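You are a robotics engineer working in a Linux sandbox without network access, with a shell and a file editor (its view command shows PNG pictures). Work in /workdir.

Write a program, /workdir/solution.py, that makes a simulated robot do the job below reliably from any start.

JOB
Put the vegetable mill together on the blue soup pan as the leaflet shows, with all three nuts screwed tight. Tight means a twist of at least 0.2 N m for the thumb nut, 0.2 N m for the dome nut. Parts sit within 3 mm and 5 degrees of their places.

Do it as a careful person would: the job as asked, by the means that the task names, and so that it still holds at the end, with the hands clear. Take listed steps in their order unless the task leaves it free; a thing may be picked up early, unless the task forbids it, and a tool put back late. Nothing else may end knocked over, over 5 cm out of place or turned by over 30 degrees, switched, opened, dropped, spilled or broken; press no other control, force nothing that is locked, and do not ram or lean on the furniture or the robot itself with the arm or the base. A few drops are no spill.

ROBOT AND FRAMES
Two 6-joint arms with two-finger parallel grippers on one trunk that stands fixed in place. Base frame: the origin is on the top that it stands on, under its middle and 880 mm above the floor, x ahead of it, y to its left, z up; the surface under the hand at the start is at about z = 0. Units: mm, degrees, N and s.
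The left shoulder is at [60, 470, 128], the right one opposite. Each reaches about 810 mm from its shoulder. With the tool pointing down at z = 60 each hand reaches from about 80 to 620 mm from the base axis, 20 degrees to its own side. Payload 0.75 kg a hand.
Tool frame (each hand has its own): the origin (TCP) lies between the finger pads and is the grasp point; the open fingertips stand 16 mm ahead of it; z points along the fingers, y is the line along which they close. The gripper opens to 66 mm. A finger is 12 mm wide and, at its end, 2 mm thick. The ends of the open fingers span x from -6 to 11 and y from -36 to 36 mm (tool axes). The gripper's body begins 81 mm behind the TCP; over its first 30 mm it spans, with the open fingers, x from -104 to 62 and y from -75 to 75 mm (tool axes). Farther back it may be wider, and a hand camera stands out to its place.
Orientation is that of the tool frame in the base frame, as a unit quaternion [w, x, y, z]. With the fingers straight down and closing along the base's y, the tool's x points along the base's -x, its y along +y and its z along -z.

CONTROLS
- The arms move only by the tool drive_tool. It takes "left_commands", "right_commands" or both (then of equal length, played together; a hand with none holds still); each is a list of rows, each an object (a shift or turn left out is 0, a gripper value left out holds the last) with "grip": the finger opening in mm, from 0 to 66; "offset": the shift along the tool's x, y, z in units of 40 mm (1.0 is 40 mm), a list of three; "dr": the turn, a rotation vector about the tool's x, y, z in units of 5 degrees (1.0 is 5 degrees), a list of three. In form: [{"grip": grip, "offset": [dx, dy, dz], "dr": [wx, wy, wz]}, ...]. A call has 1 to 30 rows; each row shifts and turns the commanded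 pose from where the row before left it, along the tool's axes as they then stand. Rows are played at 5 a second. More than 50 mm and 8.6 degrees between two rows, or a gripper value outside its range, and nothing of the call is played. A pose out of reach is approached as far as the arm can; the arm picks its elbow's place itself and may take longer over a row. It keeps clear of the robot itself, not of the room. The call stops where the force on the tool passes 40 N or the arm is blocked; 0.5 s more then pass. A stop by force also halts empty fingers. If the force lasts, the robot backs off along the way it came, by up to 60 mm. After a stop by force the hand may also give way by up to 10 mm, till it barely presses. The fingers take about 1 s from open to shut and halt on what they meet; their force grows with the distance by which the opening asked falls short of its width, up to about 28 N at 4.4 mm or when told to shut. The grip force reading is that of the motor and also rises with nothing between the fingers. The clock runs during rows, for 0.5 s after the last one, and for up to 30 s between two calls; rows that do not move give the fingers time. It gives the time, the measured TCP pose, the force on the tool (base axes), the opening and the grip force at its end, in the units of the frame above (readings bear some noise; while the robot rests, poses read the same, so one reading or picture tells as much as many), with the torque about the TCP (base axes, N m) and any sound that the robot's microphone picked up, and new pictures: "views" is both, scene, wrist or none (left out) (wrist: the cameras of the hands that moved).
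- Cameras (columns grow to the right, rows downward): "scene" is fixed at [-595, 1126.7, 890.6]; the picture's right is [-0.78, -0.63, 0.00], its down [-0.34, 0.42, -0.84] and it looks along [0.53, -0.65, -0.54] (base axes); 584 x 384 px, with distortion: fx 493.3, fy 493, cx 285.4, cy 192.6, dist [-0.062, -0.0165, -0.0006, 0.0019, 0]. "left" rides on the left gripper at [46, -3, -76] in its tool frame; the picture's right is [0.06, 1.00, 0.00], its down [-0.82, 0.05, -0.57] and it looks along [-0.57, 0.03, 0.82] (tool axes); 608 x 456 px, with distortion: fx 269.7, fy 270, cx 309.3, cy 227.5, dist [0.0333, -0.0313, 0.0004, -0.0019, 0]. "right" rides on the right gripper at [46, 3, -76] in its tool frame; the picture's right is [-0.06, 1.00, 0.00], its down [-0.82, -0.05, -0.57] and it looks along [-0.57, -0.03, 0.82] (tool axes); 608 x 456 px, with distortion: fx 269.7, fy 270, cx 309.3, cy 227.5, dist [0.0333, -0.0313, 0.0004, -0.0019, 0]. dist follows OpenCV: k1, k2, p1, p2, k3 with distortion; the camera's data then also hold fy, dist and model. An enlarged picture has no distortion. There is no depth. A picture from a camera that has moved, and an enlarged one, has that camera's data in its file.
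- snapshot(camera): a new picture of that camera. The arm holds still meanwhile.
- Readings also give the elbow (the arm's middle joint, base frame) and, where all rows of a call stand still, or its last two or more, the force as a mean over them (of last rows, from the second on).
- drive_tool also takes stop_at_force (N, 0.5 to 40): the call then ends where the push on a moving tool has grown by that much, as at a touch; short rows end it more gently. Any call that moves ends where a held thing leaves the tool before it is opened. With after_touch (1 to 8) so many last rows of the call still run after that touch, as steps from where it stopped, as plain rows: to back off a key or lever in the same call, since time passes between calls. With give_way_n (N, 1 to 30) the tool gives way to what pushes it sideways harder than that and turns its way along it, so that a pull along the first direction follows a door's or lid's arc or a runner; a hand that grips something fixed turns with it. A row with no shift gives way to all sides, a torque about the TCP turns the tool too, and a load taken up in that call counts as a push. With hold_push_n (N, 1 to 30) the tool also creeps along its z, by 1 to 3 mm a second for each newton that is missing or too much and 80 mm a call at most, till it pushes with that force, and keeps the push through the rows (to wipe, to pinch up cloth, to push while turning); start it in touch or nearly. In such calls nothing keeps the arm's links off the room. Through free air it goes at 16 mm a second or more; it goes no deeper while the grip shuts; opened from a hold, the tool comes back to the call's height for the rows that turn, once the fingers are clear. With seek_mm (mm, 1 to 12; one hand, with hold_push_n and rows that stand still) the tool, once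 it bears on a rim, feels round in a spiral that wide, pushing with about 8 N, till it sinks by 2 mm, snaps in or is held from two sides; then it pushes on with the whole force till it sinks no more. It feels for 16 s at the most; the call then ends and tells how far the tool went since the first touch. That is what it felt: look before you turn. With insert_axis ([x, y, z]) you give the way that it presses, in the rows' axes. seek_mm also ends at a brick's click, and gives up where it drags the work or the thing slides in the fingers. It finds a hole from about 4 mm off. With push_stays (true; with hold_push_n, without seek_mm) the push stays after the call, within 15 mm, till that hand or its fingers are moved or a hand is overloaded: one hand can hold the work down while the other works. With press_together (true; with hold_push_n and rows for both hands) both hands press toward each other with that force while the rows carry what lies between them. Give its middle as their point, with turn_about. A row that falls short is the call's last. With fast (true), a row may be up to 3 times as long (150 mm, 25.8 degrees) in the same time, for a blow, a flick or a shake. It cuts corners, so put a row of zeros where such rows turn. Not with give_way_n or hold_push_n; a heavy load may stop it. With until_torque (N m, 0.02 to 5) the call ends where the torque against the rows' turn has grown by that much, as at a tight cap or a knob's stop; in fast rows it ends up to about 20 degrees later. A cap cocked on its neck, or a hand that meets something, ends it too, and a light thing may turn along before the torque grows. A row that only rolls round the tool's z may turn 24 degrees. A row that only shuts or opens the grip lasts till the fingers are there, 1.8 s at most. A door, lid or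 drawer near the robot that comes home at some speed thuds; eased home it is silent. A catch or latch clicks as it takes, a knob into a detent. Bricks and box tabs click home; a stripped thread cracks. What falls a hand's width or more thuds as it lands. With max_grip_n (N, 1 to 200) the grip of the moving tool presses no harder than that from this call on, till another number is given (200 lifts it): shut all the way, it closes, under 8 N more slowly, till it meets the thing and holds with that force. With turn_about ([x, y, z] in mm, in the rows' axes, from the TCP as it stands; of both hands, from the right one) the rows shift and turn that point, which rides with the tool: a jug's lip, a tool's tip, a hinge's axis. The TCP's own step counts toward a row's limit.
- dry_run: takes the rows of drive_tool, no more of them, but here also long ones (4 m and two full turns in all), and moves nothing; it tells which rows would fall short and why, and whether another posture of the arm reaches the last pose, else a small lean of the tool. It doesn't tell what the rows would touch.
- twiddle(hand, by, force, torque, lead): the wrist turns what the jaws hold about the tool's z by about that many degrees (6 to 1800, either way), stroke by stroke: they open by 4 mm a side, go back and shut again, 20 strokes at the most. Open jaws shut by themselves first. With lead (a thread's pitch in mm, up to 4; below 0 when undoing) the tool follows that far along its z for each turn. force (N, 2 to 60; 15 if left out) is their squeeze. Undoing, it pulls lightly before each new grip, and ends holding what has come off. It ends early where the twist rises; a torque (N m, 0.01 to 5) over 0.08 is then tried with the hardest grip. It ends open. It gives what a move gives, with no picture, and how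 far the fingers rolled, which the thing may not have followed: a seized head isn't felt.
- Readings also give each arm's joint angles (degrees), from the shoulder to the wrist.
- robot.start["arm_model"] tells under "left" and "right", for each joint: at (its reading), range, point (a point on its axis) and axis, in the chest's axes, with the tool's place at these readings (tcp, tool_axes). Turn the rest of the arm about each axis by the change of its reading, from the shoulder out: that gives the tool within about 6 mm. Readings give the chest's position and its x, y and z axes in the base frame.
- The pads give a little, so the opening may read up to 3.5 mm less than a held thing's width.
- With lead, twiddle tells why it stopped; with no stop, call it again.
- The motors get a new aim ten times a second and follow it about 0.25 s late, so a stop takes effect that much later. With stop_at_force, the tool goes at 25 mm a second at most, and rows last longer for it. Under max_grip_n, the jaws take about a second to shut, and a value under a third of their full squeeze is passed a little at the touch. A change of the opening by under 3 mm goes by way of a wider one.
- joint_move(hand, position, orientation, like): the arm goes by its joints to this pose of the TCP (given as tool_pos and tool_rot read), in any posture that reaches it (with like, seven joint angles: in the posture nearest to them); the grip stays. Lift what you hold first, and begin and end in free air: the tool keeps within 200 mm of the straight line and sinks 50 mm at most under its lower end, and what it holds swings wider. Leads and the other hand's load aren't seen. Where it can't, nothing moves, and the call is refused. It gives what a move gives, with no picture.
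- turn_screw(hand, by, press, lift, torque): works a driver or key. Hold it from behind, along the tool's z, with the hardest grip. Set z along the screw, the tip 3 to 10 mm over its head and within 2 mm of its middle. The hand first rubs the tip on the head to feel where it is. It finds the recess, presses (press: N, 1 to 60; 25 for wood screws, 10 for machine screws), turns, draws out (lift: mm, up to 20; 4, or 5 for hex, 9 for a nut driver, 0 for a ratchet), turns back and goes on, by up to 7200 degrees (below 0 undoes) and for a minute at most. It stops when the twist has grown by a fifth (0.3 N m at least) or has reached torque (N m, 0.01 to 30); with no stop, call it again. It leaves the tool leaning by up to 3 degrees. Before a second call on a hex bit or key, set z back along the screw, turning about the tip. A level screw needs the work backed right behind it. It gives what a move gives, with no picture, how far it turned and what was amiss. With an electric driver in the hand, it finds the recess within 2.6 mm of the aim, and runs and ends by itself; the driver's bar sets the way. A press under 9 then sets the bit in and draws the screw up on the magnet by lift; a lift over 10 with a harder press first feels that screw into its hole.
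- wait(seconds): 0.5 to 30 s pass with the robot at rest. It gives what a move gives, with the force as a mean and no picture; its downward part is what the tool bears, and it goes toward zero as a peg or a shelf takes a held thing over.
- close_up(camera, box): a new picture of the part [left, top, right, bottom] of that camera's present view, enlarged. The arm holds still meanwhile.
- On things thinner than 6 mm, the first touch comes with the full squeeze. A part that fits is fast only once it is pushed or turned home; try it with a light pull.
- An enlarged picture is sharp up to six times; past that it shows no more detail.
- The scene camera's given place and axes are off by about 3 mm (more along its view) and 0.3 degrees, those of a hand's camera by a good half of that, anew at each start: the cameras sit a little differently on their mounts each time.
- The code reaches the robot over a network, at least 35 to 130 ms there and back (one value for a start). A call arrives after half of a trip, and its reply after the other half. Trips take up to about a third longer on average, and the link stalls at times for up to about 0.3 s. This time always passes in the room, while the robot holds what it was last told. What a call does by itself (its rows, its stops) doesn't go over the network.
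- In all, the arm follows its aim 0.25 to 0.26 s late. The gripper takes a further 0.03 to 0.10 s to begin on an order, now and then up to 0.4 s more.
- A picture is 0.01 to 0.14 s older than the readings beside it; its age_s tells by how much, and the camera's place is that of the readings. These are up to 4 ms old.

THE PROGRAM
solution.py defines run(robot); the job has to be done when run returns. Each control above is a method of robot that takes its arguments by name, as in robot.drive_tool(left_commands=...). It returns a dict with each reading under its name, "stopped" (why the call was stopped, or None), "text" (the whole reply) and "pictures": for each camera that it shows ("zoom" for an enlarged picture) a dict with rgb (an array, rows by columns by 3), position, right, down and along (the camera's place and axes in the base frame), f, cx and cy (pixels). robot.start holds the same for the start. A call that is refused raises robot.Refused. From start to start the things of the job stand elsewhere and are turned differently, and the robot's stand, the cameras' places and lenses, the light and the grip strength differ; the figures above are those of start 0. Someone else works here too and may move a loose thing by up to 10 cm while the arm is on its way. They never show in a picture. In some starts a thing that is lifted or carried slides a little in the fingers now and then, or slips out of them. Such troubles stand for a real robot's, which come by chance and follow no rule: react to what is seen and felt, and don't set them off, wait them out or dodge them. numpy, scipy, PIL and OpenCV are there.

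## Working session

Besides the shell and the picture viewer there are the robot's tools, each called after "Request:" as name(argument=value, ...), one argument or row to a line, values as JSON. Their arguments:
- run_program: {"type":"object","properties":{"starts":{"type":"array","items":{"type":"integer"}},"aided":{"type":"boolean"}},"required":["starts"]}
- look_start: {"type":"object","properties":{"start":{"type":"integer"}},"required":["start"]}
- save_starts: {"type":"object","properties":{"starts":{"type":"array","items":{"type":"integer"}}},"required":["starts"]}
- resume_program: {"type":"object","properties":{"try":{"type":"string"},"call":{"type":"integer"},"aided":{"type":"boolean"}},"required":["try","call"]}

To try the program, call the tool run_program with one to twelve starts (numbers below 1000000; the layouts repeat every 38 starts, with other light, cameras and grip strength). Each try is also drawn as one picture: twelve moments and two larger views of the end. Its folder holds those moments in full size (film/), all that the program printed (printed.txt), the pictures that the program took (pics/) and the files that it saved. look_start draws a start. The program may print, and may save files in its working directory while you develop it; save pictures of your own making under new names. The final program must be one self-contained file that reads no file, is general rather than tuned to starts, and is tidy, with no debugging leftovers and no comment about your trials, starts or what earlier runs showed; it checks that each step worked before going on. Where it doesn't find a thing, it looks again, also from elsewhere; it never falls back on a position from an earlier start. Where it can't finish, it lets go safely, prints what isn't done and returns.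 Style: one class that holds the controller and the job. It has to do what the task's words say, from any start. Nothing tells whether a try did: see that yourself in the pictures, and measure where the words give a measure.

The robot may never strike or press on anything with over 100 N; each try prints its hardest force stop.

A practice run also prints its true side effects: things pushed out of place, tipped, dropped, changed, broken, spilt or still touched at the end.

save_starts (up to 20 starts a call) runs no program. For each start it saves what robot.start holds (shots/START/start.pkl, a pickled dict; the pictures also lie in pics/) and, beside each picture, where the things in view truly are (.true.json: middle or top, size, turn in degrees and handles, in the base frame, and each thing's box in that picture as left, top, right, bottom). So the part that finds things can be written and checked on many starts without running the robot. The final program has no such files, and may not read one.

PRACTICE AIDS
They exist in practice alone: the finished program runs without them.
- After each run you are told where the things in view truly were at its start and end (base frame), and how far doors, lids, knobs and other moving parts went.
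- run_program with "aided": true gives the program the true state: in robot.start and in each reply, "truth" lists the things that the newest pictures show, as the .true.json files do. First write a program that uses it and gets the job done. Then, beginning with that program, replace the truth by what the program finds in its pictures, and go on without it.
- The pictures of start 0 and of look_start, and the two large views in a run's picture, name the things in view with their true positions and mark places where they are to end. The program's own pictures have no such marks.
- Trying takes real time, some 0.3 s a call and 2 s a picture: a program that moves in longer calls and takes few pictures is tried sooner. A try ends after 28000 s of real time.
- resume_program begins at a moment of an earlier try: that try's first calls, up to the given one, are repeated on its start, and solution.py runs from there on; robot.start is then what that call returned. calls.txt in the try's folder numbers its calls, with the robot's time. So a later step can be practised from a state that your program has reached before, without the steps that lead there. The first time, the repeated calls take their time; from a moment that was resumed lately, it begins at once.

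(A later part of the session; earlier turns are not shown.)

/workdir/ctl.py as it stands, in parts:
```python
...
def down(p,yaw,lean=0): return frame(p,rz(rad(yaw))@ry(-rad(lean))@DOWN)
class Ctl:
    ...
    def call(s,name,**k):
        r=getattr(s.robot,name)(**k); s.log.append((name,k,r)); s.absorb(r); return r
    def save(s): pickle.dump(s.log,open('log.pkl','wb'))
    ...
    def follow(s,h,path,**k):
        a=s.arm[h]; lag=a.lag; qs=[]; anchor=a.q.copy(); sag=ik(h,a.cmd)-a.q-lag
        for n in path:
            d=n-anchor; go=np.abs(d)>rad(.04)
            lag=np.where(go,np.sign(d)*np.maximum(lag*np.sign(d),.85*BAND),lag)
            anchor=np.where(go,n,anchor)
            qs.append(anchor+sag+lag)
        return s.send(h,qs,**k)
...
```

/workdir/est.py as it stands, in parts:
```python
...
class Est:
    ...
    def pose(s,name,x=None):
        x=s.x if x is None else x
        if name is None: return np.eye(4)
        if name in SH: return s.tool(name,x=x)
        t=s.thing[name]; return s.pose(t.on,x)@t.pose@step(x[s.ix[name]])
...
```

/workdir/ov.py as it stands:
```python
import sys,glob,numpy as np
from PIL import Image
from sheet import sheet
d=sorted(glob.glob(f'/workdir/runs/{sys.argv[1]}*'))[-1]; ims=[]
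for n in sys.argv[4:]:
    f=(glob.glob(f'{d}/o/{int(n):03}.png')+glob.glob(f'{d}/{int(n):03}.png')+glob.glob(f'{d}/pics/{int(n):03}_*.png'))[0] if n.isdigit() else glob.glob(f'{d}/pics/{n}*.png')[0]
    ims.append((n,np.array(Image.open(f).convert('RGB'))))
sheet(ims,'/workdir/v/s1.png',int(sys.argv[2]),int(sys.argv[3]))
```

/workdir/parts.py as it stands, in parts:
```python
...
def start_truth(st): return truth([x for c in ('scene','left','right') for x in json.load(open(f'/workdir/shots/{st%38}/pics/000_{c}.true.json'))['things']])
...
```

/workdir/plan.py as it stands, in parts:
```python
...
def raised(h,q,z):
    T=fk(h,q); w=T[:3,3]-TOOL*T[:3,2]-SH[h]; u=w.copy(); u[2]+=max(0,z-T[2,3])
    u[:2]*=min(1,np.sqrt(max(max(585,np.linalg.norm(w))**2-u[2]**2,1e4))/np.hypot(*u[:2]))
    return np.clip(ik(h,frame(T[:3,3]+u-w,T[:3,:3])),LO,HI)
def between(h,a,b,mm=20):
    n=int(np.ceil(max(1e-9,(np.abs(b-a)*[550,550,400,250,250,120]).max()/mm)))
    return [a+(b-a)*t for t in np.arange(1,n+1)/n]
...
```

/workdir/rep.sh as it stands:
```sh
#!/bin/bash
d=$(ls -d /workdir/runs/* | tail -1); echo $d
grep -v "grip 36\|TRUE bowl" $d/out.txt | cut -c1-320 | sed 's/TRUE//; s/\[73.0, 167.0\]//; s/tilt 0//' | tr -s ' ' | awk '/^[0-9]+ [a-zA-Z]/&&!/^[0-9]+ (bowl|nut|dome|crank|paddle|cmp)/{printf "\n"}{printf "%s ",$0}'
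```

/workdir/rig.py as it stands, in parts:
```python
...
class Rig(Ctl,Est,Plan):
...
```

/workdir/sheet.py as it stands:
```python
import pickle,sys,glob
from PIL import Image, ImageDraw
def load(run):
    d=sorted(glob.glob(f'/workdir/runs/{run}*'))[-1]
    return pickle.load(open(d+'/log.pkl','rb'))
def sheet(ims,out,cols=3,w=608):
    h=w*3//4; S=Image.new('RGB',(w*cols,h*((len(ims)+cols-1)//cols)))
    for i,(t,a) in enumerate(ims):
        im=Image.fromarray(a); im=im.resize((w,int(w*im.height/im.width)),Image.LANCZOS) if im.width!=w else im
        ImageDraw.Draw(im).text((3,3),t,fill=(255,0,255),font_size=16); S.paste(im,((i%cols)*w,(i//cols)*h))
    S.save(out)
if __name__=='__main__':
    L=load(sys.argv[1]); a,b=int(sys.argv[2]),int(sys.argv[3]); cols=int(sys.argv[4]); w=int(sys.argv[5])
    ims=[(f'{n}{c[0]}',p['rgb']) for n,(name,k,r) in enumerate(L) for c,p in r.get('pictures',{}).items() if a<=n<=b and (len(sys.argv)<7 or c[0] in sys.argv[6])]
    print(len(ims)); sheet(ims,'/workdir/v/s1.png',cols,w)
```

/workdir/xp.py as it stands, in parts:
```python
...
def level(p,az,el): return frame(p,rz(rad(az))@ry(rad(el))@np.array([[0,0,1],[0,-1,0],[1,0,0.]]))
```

```bash
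cd /workdir; ./rep.sh | grep -v "grip 0\|sink" | cut -c1-300
```

```text
/workdir/runs/028_start0

552 grip 40 39.8 0.1 
554 see l [0.9 1.1 0.3] bowl:0.59/1.7 crank:0.77/1.2 leaflet:0.36/2.3 paddle:0.81/2.6 disc:0.46/1.7 bar:0.87/4.0 nut2:0.80/5.0 board:0.84/3.7 554 cmp crank true [359.8 220.3 155. ] -88.0 2 est [360.6 223.9 160. ] -87.8 1.3 
554 rel [-0.9 -0. 78.1 -0.3 1.5 -2.5] 555 paddle [360. 221. 81.] [81.0, 182.0] yaw -86.0  555 crank [359.8 220.3 155. ] [155.0, 209.0] yaw -88.0 tilt 2 
556 grip 44 43.9 0.0 
556 route 29 [229, 237, 327, 237, 62] 0.4 [-81. 21. 93. 1. 67. 0.] 
558 see l [-0.9 1.1 0.2] dome:0.60/3.2 board:0.76/2.6 leaflet:0.19/1.6 
560 see l [-0.6 0.9 -0.3] dome:0.62/2.7 left:0.79/1.3 
563 settle 2 [-0.3 0.2 -0.7 0.2 -0.1 -0.3] 
566 see l [-0. 0. -0.] dome:0.76/2.3 566 cmp dome true [131. 42. 34.] -14.0 1 est [131.2 41.3 32.1] -14.4 3.1 
566 in hand [ 0.7 -1. -0.8 -2.8 -1. 0.1] 
566 route 25 [52, 77, 260, 260] 0.1 [-46. -29. 111. 1. 99. -44.] 
567 MARK h0 
568 grip 60 60.4 0.0 
568 route 43 [265, 265, 258, 258] 0.0 [50. 29. 72. 83. 43. 84.] 
570 see r [-0.1 2.4 1.2] bowl:0.52/4.0 crank:0.49/1.8 bar:0.64/2.2 dome:0.27/3.0 nut1:0.76/3.1 nut2:0.69/4.7 paddle:0.65/4.1 disc:0.38/1.2 pan:0.35/2.2 board:0.59/2.4 570 cmp crank true [359.8 220.3 155. ] -88.0 2 est [360.4 223.5 159.9] -87.5 1.4 570 [50.3 31.4 69.7 83.1 44. 84.4] [ 4.2 -47.3 57.8 
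572 see r [ 0.2 0.8 -0.8] bowl:0.55/2.4 bar:0.60/2.3 nut1:0.78/2.0 nut2:0.68/3.1 paddle:0.68/3.1 crank:0.45/0.8 disc:0.33/1.3 pan:0.42/1.9 board:0.80/2.2 572 [51.8 35.7 71.8 90.7 41. 75.3] [ 5.3 -32.7 7.1 -0.1 0.4 -0.4] 
573 settle 0 [-0.2 -0.9 -0.2 0.2 0.1 -0.2] 
574 see r [ 0. 0.4 -0.4] bowl:0.58/1.8 bar:0.60/2.7 nut1:0.79/2.2 crank:0.40/2.1 nut2:0.72/1.8 paddle:0.73/1.7 disc:0.38/0.4 pan:0.42/1.4 
575 grip 27 27.4 0.1 576 crank [359.8 220.3 155. ] [155.0, 209.0] yaw -88.0 tilt 2 
576 MARK h1 
576 route 30 [263, 263, 234, 234] 0.0 [-39. 6. 81. -1. 93. -98.] 
578 see l [0.4 0.8 0.8] bowl:0.62/1.4 crank:0.74/2.3 paddle:0.77/1.8 disc:0.63/2.0 dome:0.70/0.6 bar:0.81/0.8 578 cmp paddle true [360. 221. 81.] -86.0 0 est [360.5 221.8 81.9] -86.4 0.2 578 cmp dome true [369. 225. 208.] 125.0 4 est [369.7 227.1 206.9] 125.3 0.3 
582 settle 3 [-0.9 -0.1 -0. 0.1 -0.2 -0.1] 
584 see l [0.3 0.8 0.5] bowl:0.57/1.3 crank:0.48/2.9 dome:0.73/0.4 disc:0.53/1.3 paddle:0.88/1.4 bar:0.85/1.5 nut1:0.87/0.9 board:0.04/0.5 
585 see l [ 0.1 -0.1 0.2] dome:0.68/1.0 paddle:0.78/2.0 disc:0.44/2.4 crank:0.88/1.1 bowl:0.55/1.5 bar:0.87/0.7 585 cmp paddle true [360. 221. 81.] -86.0 0 est [360.4 222. 81.9] -86.5 0.2 585 cmp dome true [360. 221. 193.] 125.0 4 est [361.4 223. 192.4] 125.4 0.3 
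589 settle 3 [-0.9 -0.5 0.5 -0.1 -0.1 -0.5] 
589 MARK d0 
596 stroke 0 False -330.0] [364.5 157.2 194.5] [360.2 222.6 195.1] 158.27835593130484 tq -0.040 [-4.3 3.2 0.4] 597 crank [361.6 220.3 155. ] [155.0, 209.0] yaw -91.0 tilt 3 597 dome [361. 222. 175.] [175.0, 196.0] yaw -130.0 tilt 1 
603 settle 3 [-0.5 -0.3 -0.6 0. 0.3 0.2] 
605 stroke 1 False -330.0] [364.2 157.5 193.2] [362.8 222.8 198.2] 158.5473111656623 tq -0.023 [-2.6 3.1 0.4] 606 crank [362.7 221.3 156. ] [156.0, 210.0] yaw -93.0 tilt 4 606 dome [363. 222. 174.] [174.0, 195.0] yaw -86.0 tilt 2 
610 settle 2 [-0.8 -0.4 0.9 0.2 0.1 0.4] 
612 stroke 2 False -330.0] [364. 157.6 192.1] [360.9 222.2 200.4] 158.18399033379646 tq -0.030 [ 1. 0. -1.6] 613 crank [362.7 220.3 156. ] [156.0, 211.0] yaw -93.0 tilt 5 613 dome [362. 221. 174.] [174.0, 195.0] yaw -40.0 tilt 2 
617 settle 2 [-0.4 -0.3 0.6 0.1 0.2 -0.2] 
619 stroke 3 False -330.0] [364.3 157.9 191. ] [361.5 222.6 197.5] 158.18429988136813 tq -0.024 [-2.6 2.3 -1.4] 620 crank [362.7 220.3 155. ] [155.0, 210.0] yaw -93.0 tilt 5 620 dome [362. 222. 172.] [172.0, 194.0] yaw 4.0 tilt 2 
626 settle 3 [ 0.5 0.4 0.6 -0.2 -0. 0.2] 
628 stroke 4 False -330.0] [364.1 157.8 190.2] [360.7 222.2 195. ] 158.52978824859642 tq -0.032 [ 3.9 -1. 8.7] 629 crank [362.7 220.3 155. ] [155.0, 210.0] yaw -93.0 tilt 5 629 dome [362. 221. 171.] [171.0, 192.0] yaw 49.0 tilt 2 
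633 settle 2 [ 0.7 0.3 0.7 -0.2 -0.1 0.1] 
635 stroke 5 False -330.0] [364. 157.9 189.4] [362.2 220.8 195.4] 158.57922035288274 tq -0.039 [-2.3 1.9 0.7] 636 crank [363.3 219.2 155. ] [155.0, 210.0] yaw -94.0 tilt 5 636 dome [363. 220. 170.] [170.0, 191.0] yaw 93.0 tilt 2 
641 settle 3 [ 0.3 -0.6 -0.2 0. -0.2 0.1] 
643 stroke 6 False -330.0] [364. 157.8 188.7] [361.9 221.6 193.8] 158.86848182460923 tq -0.016 [-0.4 1.9 -0.2] 644 crank [362.7 220.3 158. ] [158.0, 209.0] yaw -93.0 tilt 3 644 dome [363. 221. 169.] [169.0, 191.0] yaw 139.0 tilt 2 
650 settle 3 [-0.1 0.4 -1.2 -0.1 0.2 0. ] 
652 stroke 7 True -150.0] | stopped in row 14 (left hand): the torque grew by the amount asked; the commanded po [363.1 158.6 188.6] [361.6 222.3 191.6] -15.955712774918524 tq 0.029 [-1.9 1.6 -1.3] 653 crank [358.8 223.3 158. ] [158.0, 210.0] yaw -88.0 tilt 2 653 dome [359. 223. 169.] [169.0, 190.0]
654 more 0 [361.6 222.2 191.6] -12.0 -13.2 tq -0.061 [-2.5 1.3 -4.6] 655 crank [359.6 223.3 158. ] [158.0, 211.0] yaw -91.0 tilt 2 655 dome [359. 223. 169.] [169.0, 190.0] yaw -4.0 tilt 2 
656 more 1 [361.6 222.2 191.6] -8.0 -9.5 tq -0.151 [-1.6 1.6 -4.6] 657 crank [359.3 223.2 158. ] [158.0, 211.0] yaw -94.0 tilt 2 657 dome [359. 223. 169.] [169.0, 190.0] yaw -7.0 tilt 2 
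658 more 2 [361.7 222.1 191.7] -4.0 -5.3 tq -0.133 [-1.8 0.7 -4.1] 659 crank [359.9 223.2 158. ] [158.0, 211.0] yaw -95.0 tilt 2 659 dome [359. 223. 169.] [169.0, 190.0] yaw -11.0 tilt 2 
660 more 3 [361.7 222. 191.7] 0.0 -1.5 tq -0.181 [-1.6 0.6 -4. ] 661 crank [359.9 223.2 158. ] [158.0, 211.0] yaw -95.0 tilt 2 661 dome [360. 223. 169.] [169.0, 190.0] yaw -15.0 tilt 2 
662 more 4 [362. 222.2 191.7] 4.0 2.3 tq -0.246 [-0.3 -1.3 -2.3] 663 crank [360.6 223. 158. ] [158.0, 211.0] yaw -98.0 tilt 2 663 dome [360. 223. 169.] [169.0, 190.0] yaw -18.0 tilt 2 
664 more 5 [362.1 222.2 191.7] 8.0 6.5 tq -0.242 [ 1.5 -1.4 -3.5] 665 crank [360.6 224. 158. ] [158.0, 211.0] yaw -98.0 tilt 2 665 dome [360. 223. 169.] [169.0, 190.0] yaw -22.0 tilt 2 
666 more 6 [362. 222. 191.7] 12.0 10.5 tq -0.162 [ 0.4 -0.8 -2. ] 667 crank [360.6 224. 158. ] [158.0, 211.0] yaw -98.0 tilt 2 667 dome [360. 223. 169.] [169.0, 190.0] yaw -26.0 tilt 2 
668 more 7 [362. 222. 191.6] 16.0 14.4 tq -0.180 [ 0.6 -0.6 0. ] 669 crank [361.2 223.9 158. ] [158.0, 211.0] yaw -99.0 tilt 2 669 dome [361. 223. 169.] [169.0, 190.0] yaw -30.0 tilt 2 
670 more 8 [361.9 221.9 191.6] 20.0 18.2 tq -0.215 [ 0. -0.8 -0.7] 671 crank [361.2 223.9 158. ] [158.0, 211.0] yaw -99.0 tilt 2 671 dome [361. 223. 169.] [169.0, 190.0] yaw -34.0 tilt 2 
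672 more 9 [362. 221.6 191.7] 24.0 22.1 tq -0.209 [-1.8 0.2 -2.8] 673 crank [361.2 223.9 158. ] [158.0, 212.0] yaw -99.0 tilt 3 673 dome [361. 223. 169.] [169.0, 190.0] yaw -38.0 tilt 3 
674 more 10 [362.1 221.6 191.7] 28.0 25.9 tq -0.340 [-0.3 0.1 -5. ] 675 crank [361.9 223.6 158. ] [158.0, 212.0] yaw -102.0 tilt 3 675 dome [361. 223. 169.] [169.0, 190.0] yaw -41.0 tilt 3 
676 more 11 [362.3 221.6 191.7] 32.0 29.7 tq -0.391 [ 0.9 -2.1 -2.4] 677 crank [362.1 223.3 158. ] [158.0, 212.0] yaw -104.0 tilt 2 677 dome [362. 223. 169.] [169.0, 190.0] yaw -44.0 tilt 2 
678 see r [ 0. 0.4 -0.7] bowl:0.52/1.1 nut1:0.69/0.7 dome:0.39/1.8 nut2:0.56/3.2 bar:0.52/1.5 crank:0.20/1.0 disc:0.32/0.4 paddle:0.11/0.6 pan:0.66/2.1 
```

```bash
cd /workdir; python3 ov.py 028 2 608 570 574 584 678
```

```text
(no output)
```

View /workdir/v/s1.png

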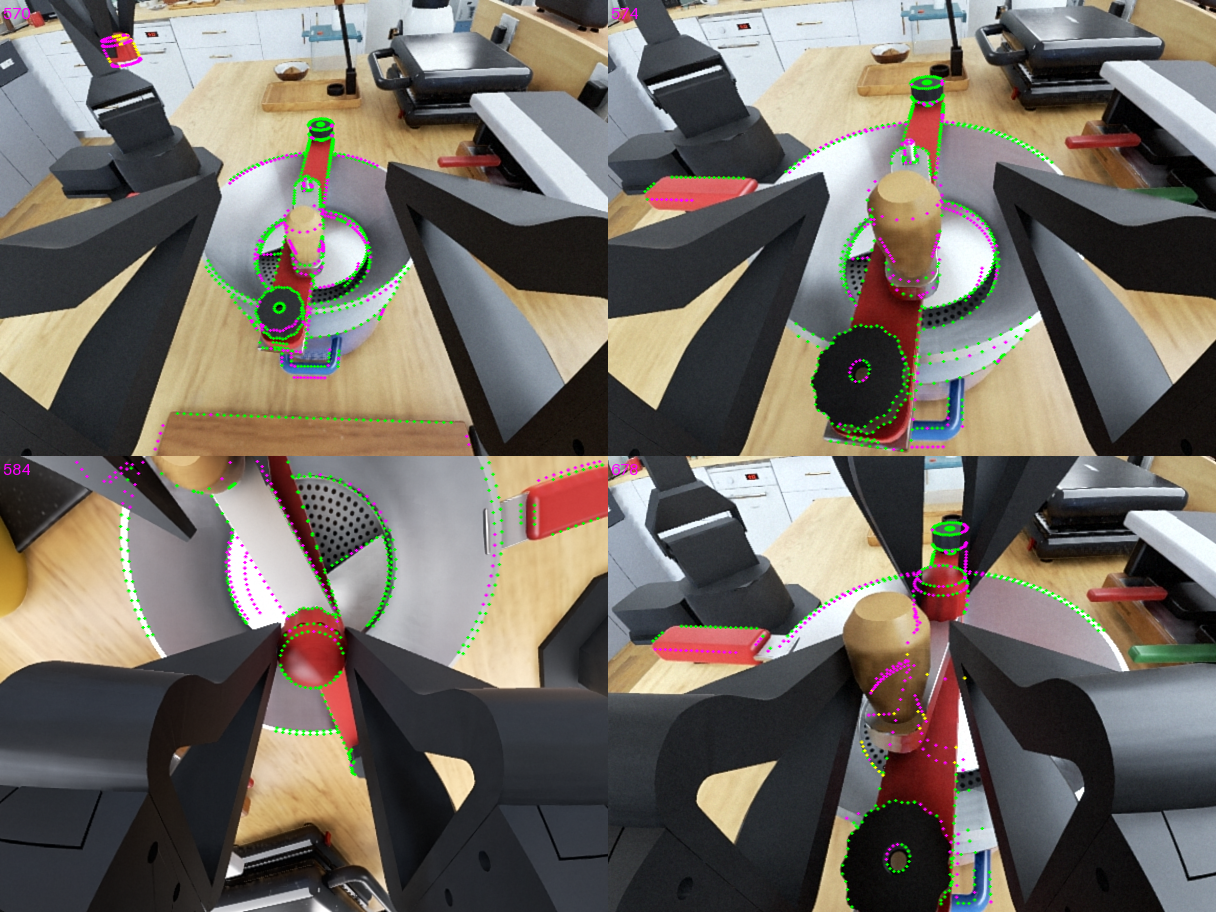

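```bash
cd /workdir
cat sheet.py; python3 -c "
import pickle,numpy as np
from sheet import sheet
from parts import *
ims=[]
for st in range(38):
    s=pickle.load(open(f'shots/{st}/start.pkl','rb')); T=start_truth(st)
    if st%3==0: print(st,s['left_tool_pos'],s['right_tool_pos'],T['leaflet'][:3,3].round() if 'leaflet' in T else '')
    if st<20: ims.append((str(st),s['pictures']['left' if st%2 else 'right']['rgb']))
sheet(ims,'v/s1.png',5,304)
"
```

```text
import pickle,sys,glob
from PIL import Image, ImageDraw
def load(run):
    d=sorted(glob.glob(f'/workdir/runs/{run}*'))[-1]
    return pickle.load(open(d+'/log.pkl','rb'))
def sheet(ims,out,cols=3,w=608):
    h=w*3//4; S=Image.new('RGB',(w*cols,h*((len(ims)+cols-1)//cols)))
    for i,(t,a) in enumerate(ims):
        im=Image.fromarray(a); im=im.resize((w,int(w*im.height/im.width)),Image.LANCZOS) if im.width!=w else im
        ImageDraw.Draw(im).text((3,3),t,fill=(255,0,255),font_size=16); S.paste(im,((i%cols)*w,(i//cols)*h))
    S.save(out)
if __name__=='__main__':
    L=load(sys.argv[1]); a,b=int(sys.argv[2]),int(sys.argv[3]); cols=int(sys.argv[4]); w=int(sys.argv[5])
    ims=[(f'{n}{c[0]}',p['rgb']) for n,(name,k,r) in enumerate(L) for c,p in r.get('pictures',{}).items() if a<=n<=b and (len(sys.argv)<7 or c[0] in sys.argv[6])]
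    print(len(ims)); sheet(ims,'/workdir/v/s1.png',cols,w)
0 [309.6, 172.9, 236.0] [332.2, -122.9, 235.4] [ 227. -411.    0.]
3 [308.0, 175.5, 236.0] [283.7, -62.0, 284.9] [ 253. -388.    0.]
6 [330.8, 404.5, 259.3] [300.4, -470.4, 325.9] [ 202. -265.    0.]
9 [339.8, 101.8, 259.3] [276.2, -222.1, 313.1] [ 236. -494.    0.]
12 [350.6, 53.7, 234.3] [386.8, -289.5, 236.4] [ 271. -490.    0.]
15 [369.6, 313.3, 236.6] [286.8, -45.3, 265.0] [ 263. -381.    0.]
18 [353.1, 225.6, 236.1] [346.4, -73.4, 234.4] [ 258. -415.    0.]
21 [275.9, 376.6, 310.5] [300.2, -470.2, 326.5] [ 222. -262.    0.]
24 [325.1, 141.2, 235.8] [344.6, -83.4, 234.8] [ 262. -405.    0.]
27 [327.0, 136.4, 235.4] [352.5, -226.1, 235.9] [ 254. -450.    0.]
30 [341.9, 94.6, 235.2] [316.5, -158.0, 236.0] [ 216. -456.    0.]
33 [317.0, 273.6, 280.2] [351.7, -44.7, 233.8] [ 273. -305.    0.]
36 [359.9, 214.1, 237.7] [331.8, -124.1, 236.5] [ 233. -400.    0.]
```

View /workdir/v/s1.png

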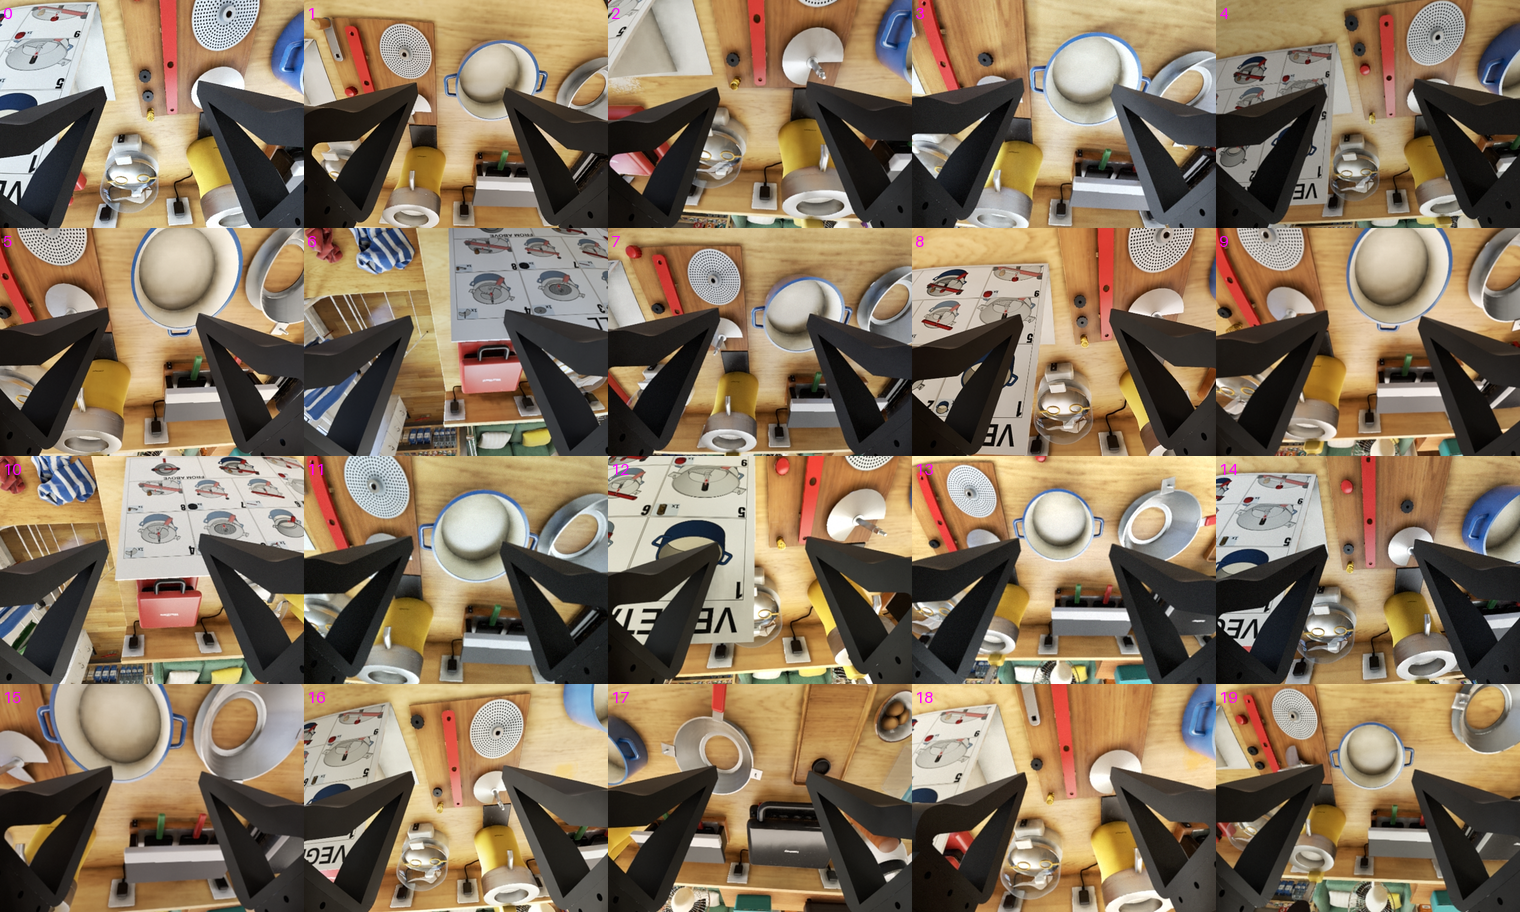

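```bash
cd /workdir; cat > solution.py <<'E'
import sys; sys.path.insert(0,'/workdir')
from xp import *
POSES={'left':[(290,200,0,0),(290,500,0,0),(200,560,90,0),(170,200,-90,0),(120,250,0,0)],
       'right':[(290,-130,0,0),(130,-150,0,0),(170,-220,90,0),(170,-70,90,0),(220,-330,-30,0)]}
def run(robot):
    c=Rig(robot)
    try:
        for h in SH:
            q=c.arm[h].q; c.follow(h,between(h,q,raised(h,q,325),40))
        for h in SH:
            for x,y,yaw,lean in POSES[h]:
                c.follow(h,between(h,c.arm[h].q,ik(h,down([x,y,320],yaw,lean)),40)); c.call('snapshot',camera=h)
            c.follow(h,between(h,c.arm[h].q,ik(h,down([200,SH[h][1]*.8,320],0)),40))
    finally: c.save()
E
```

```text
(no output)
```

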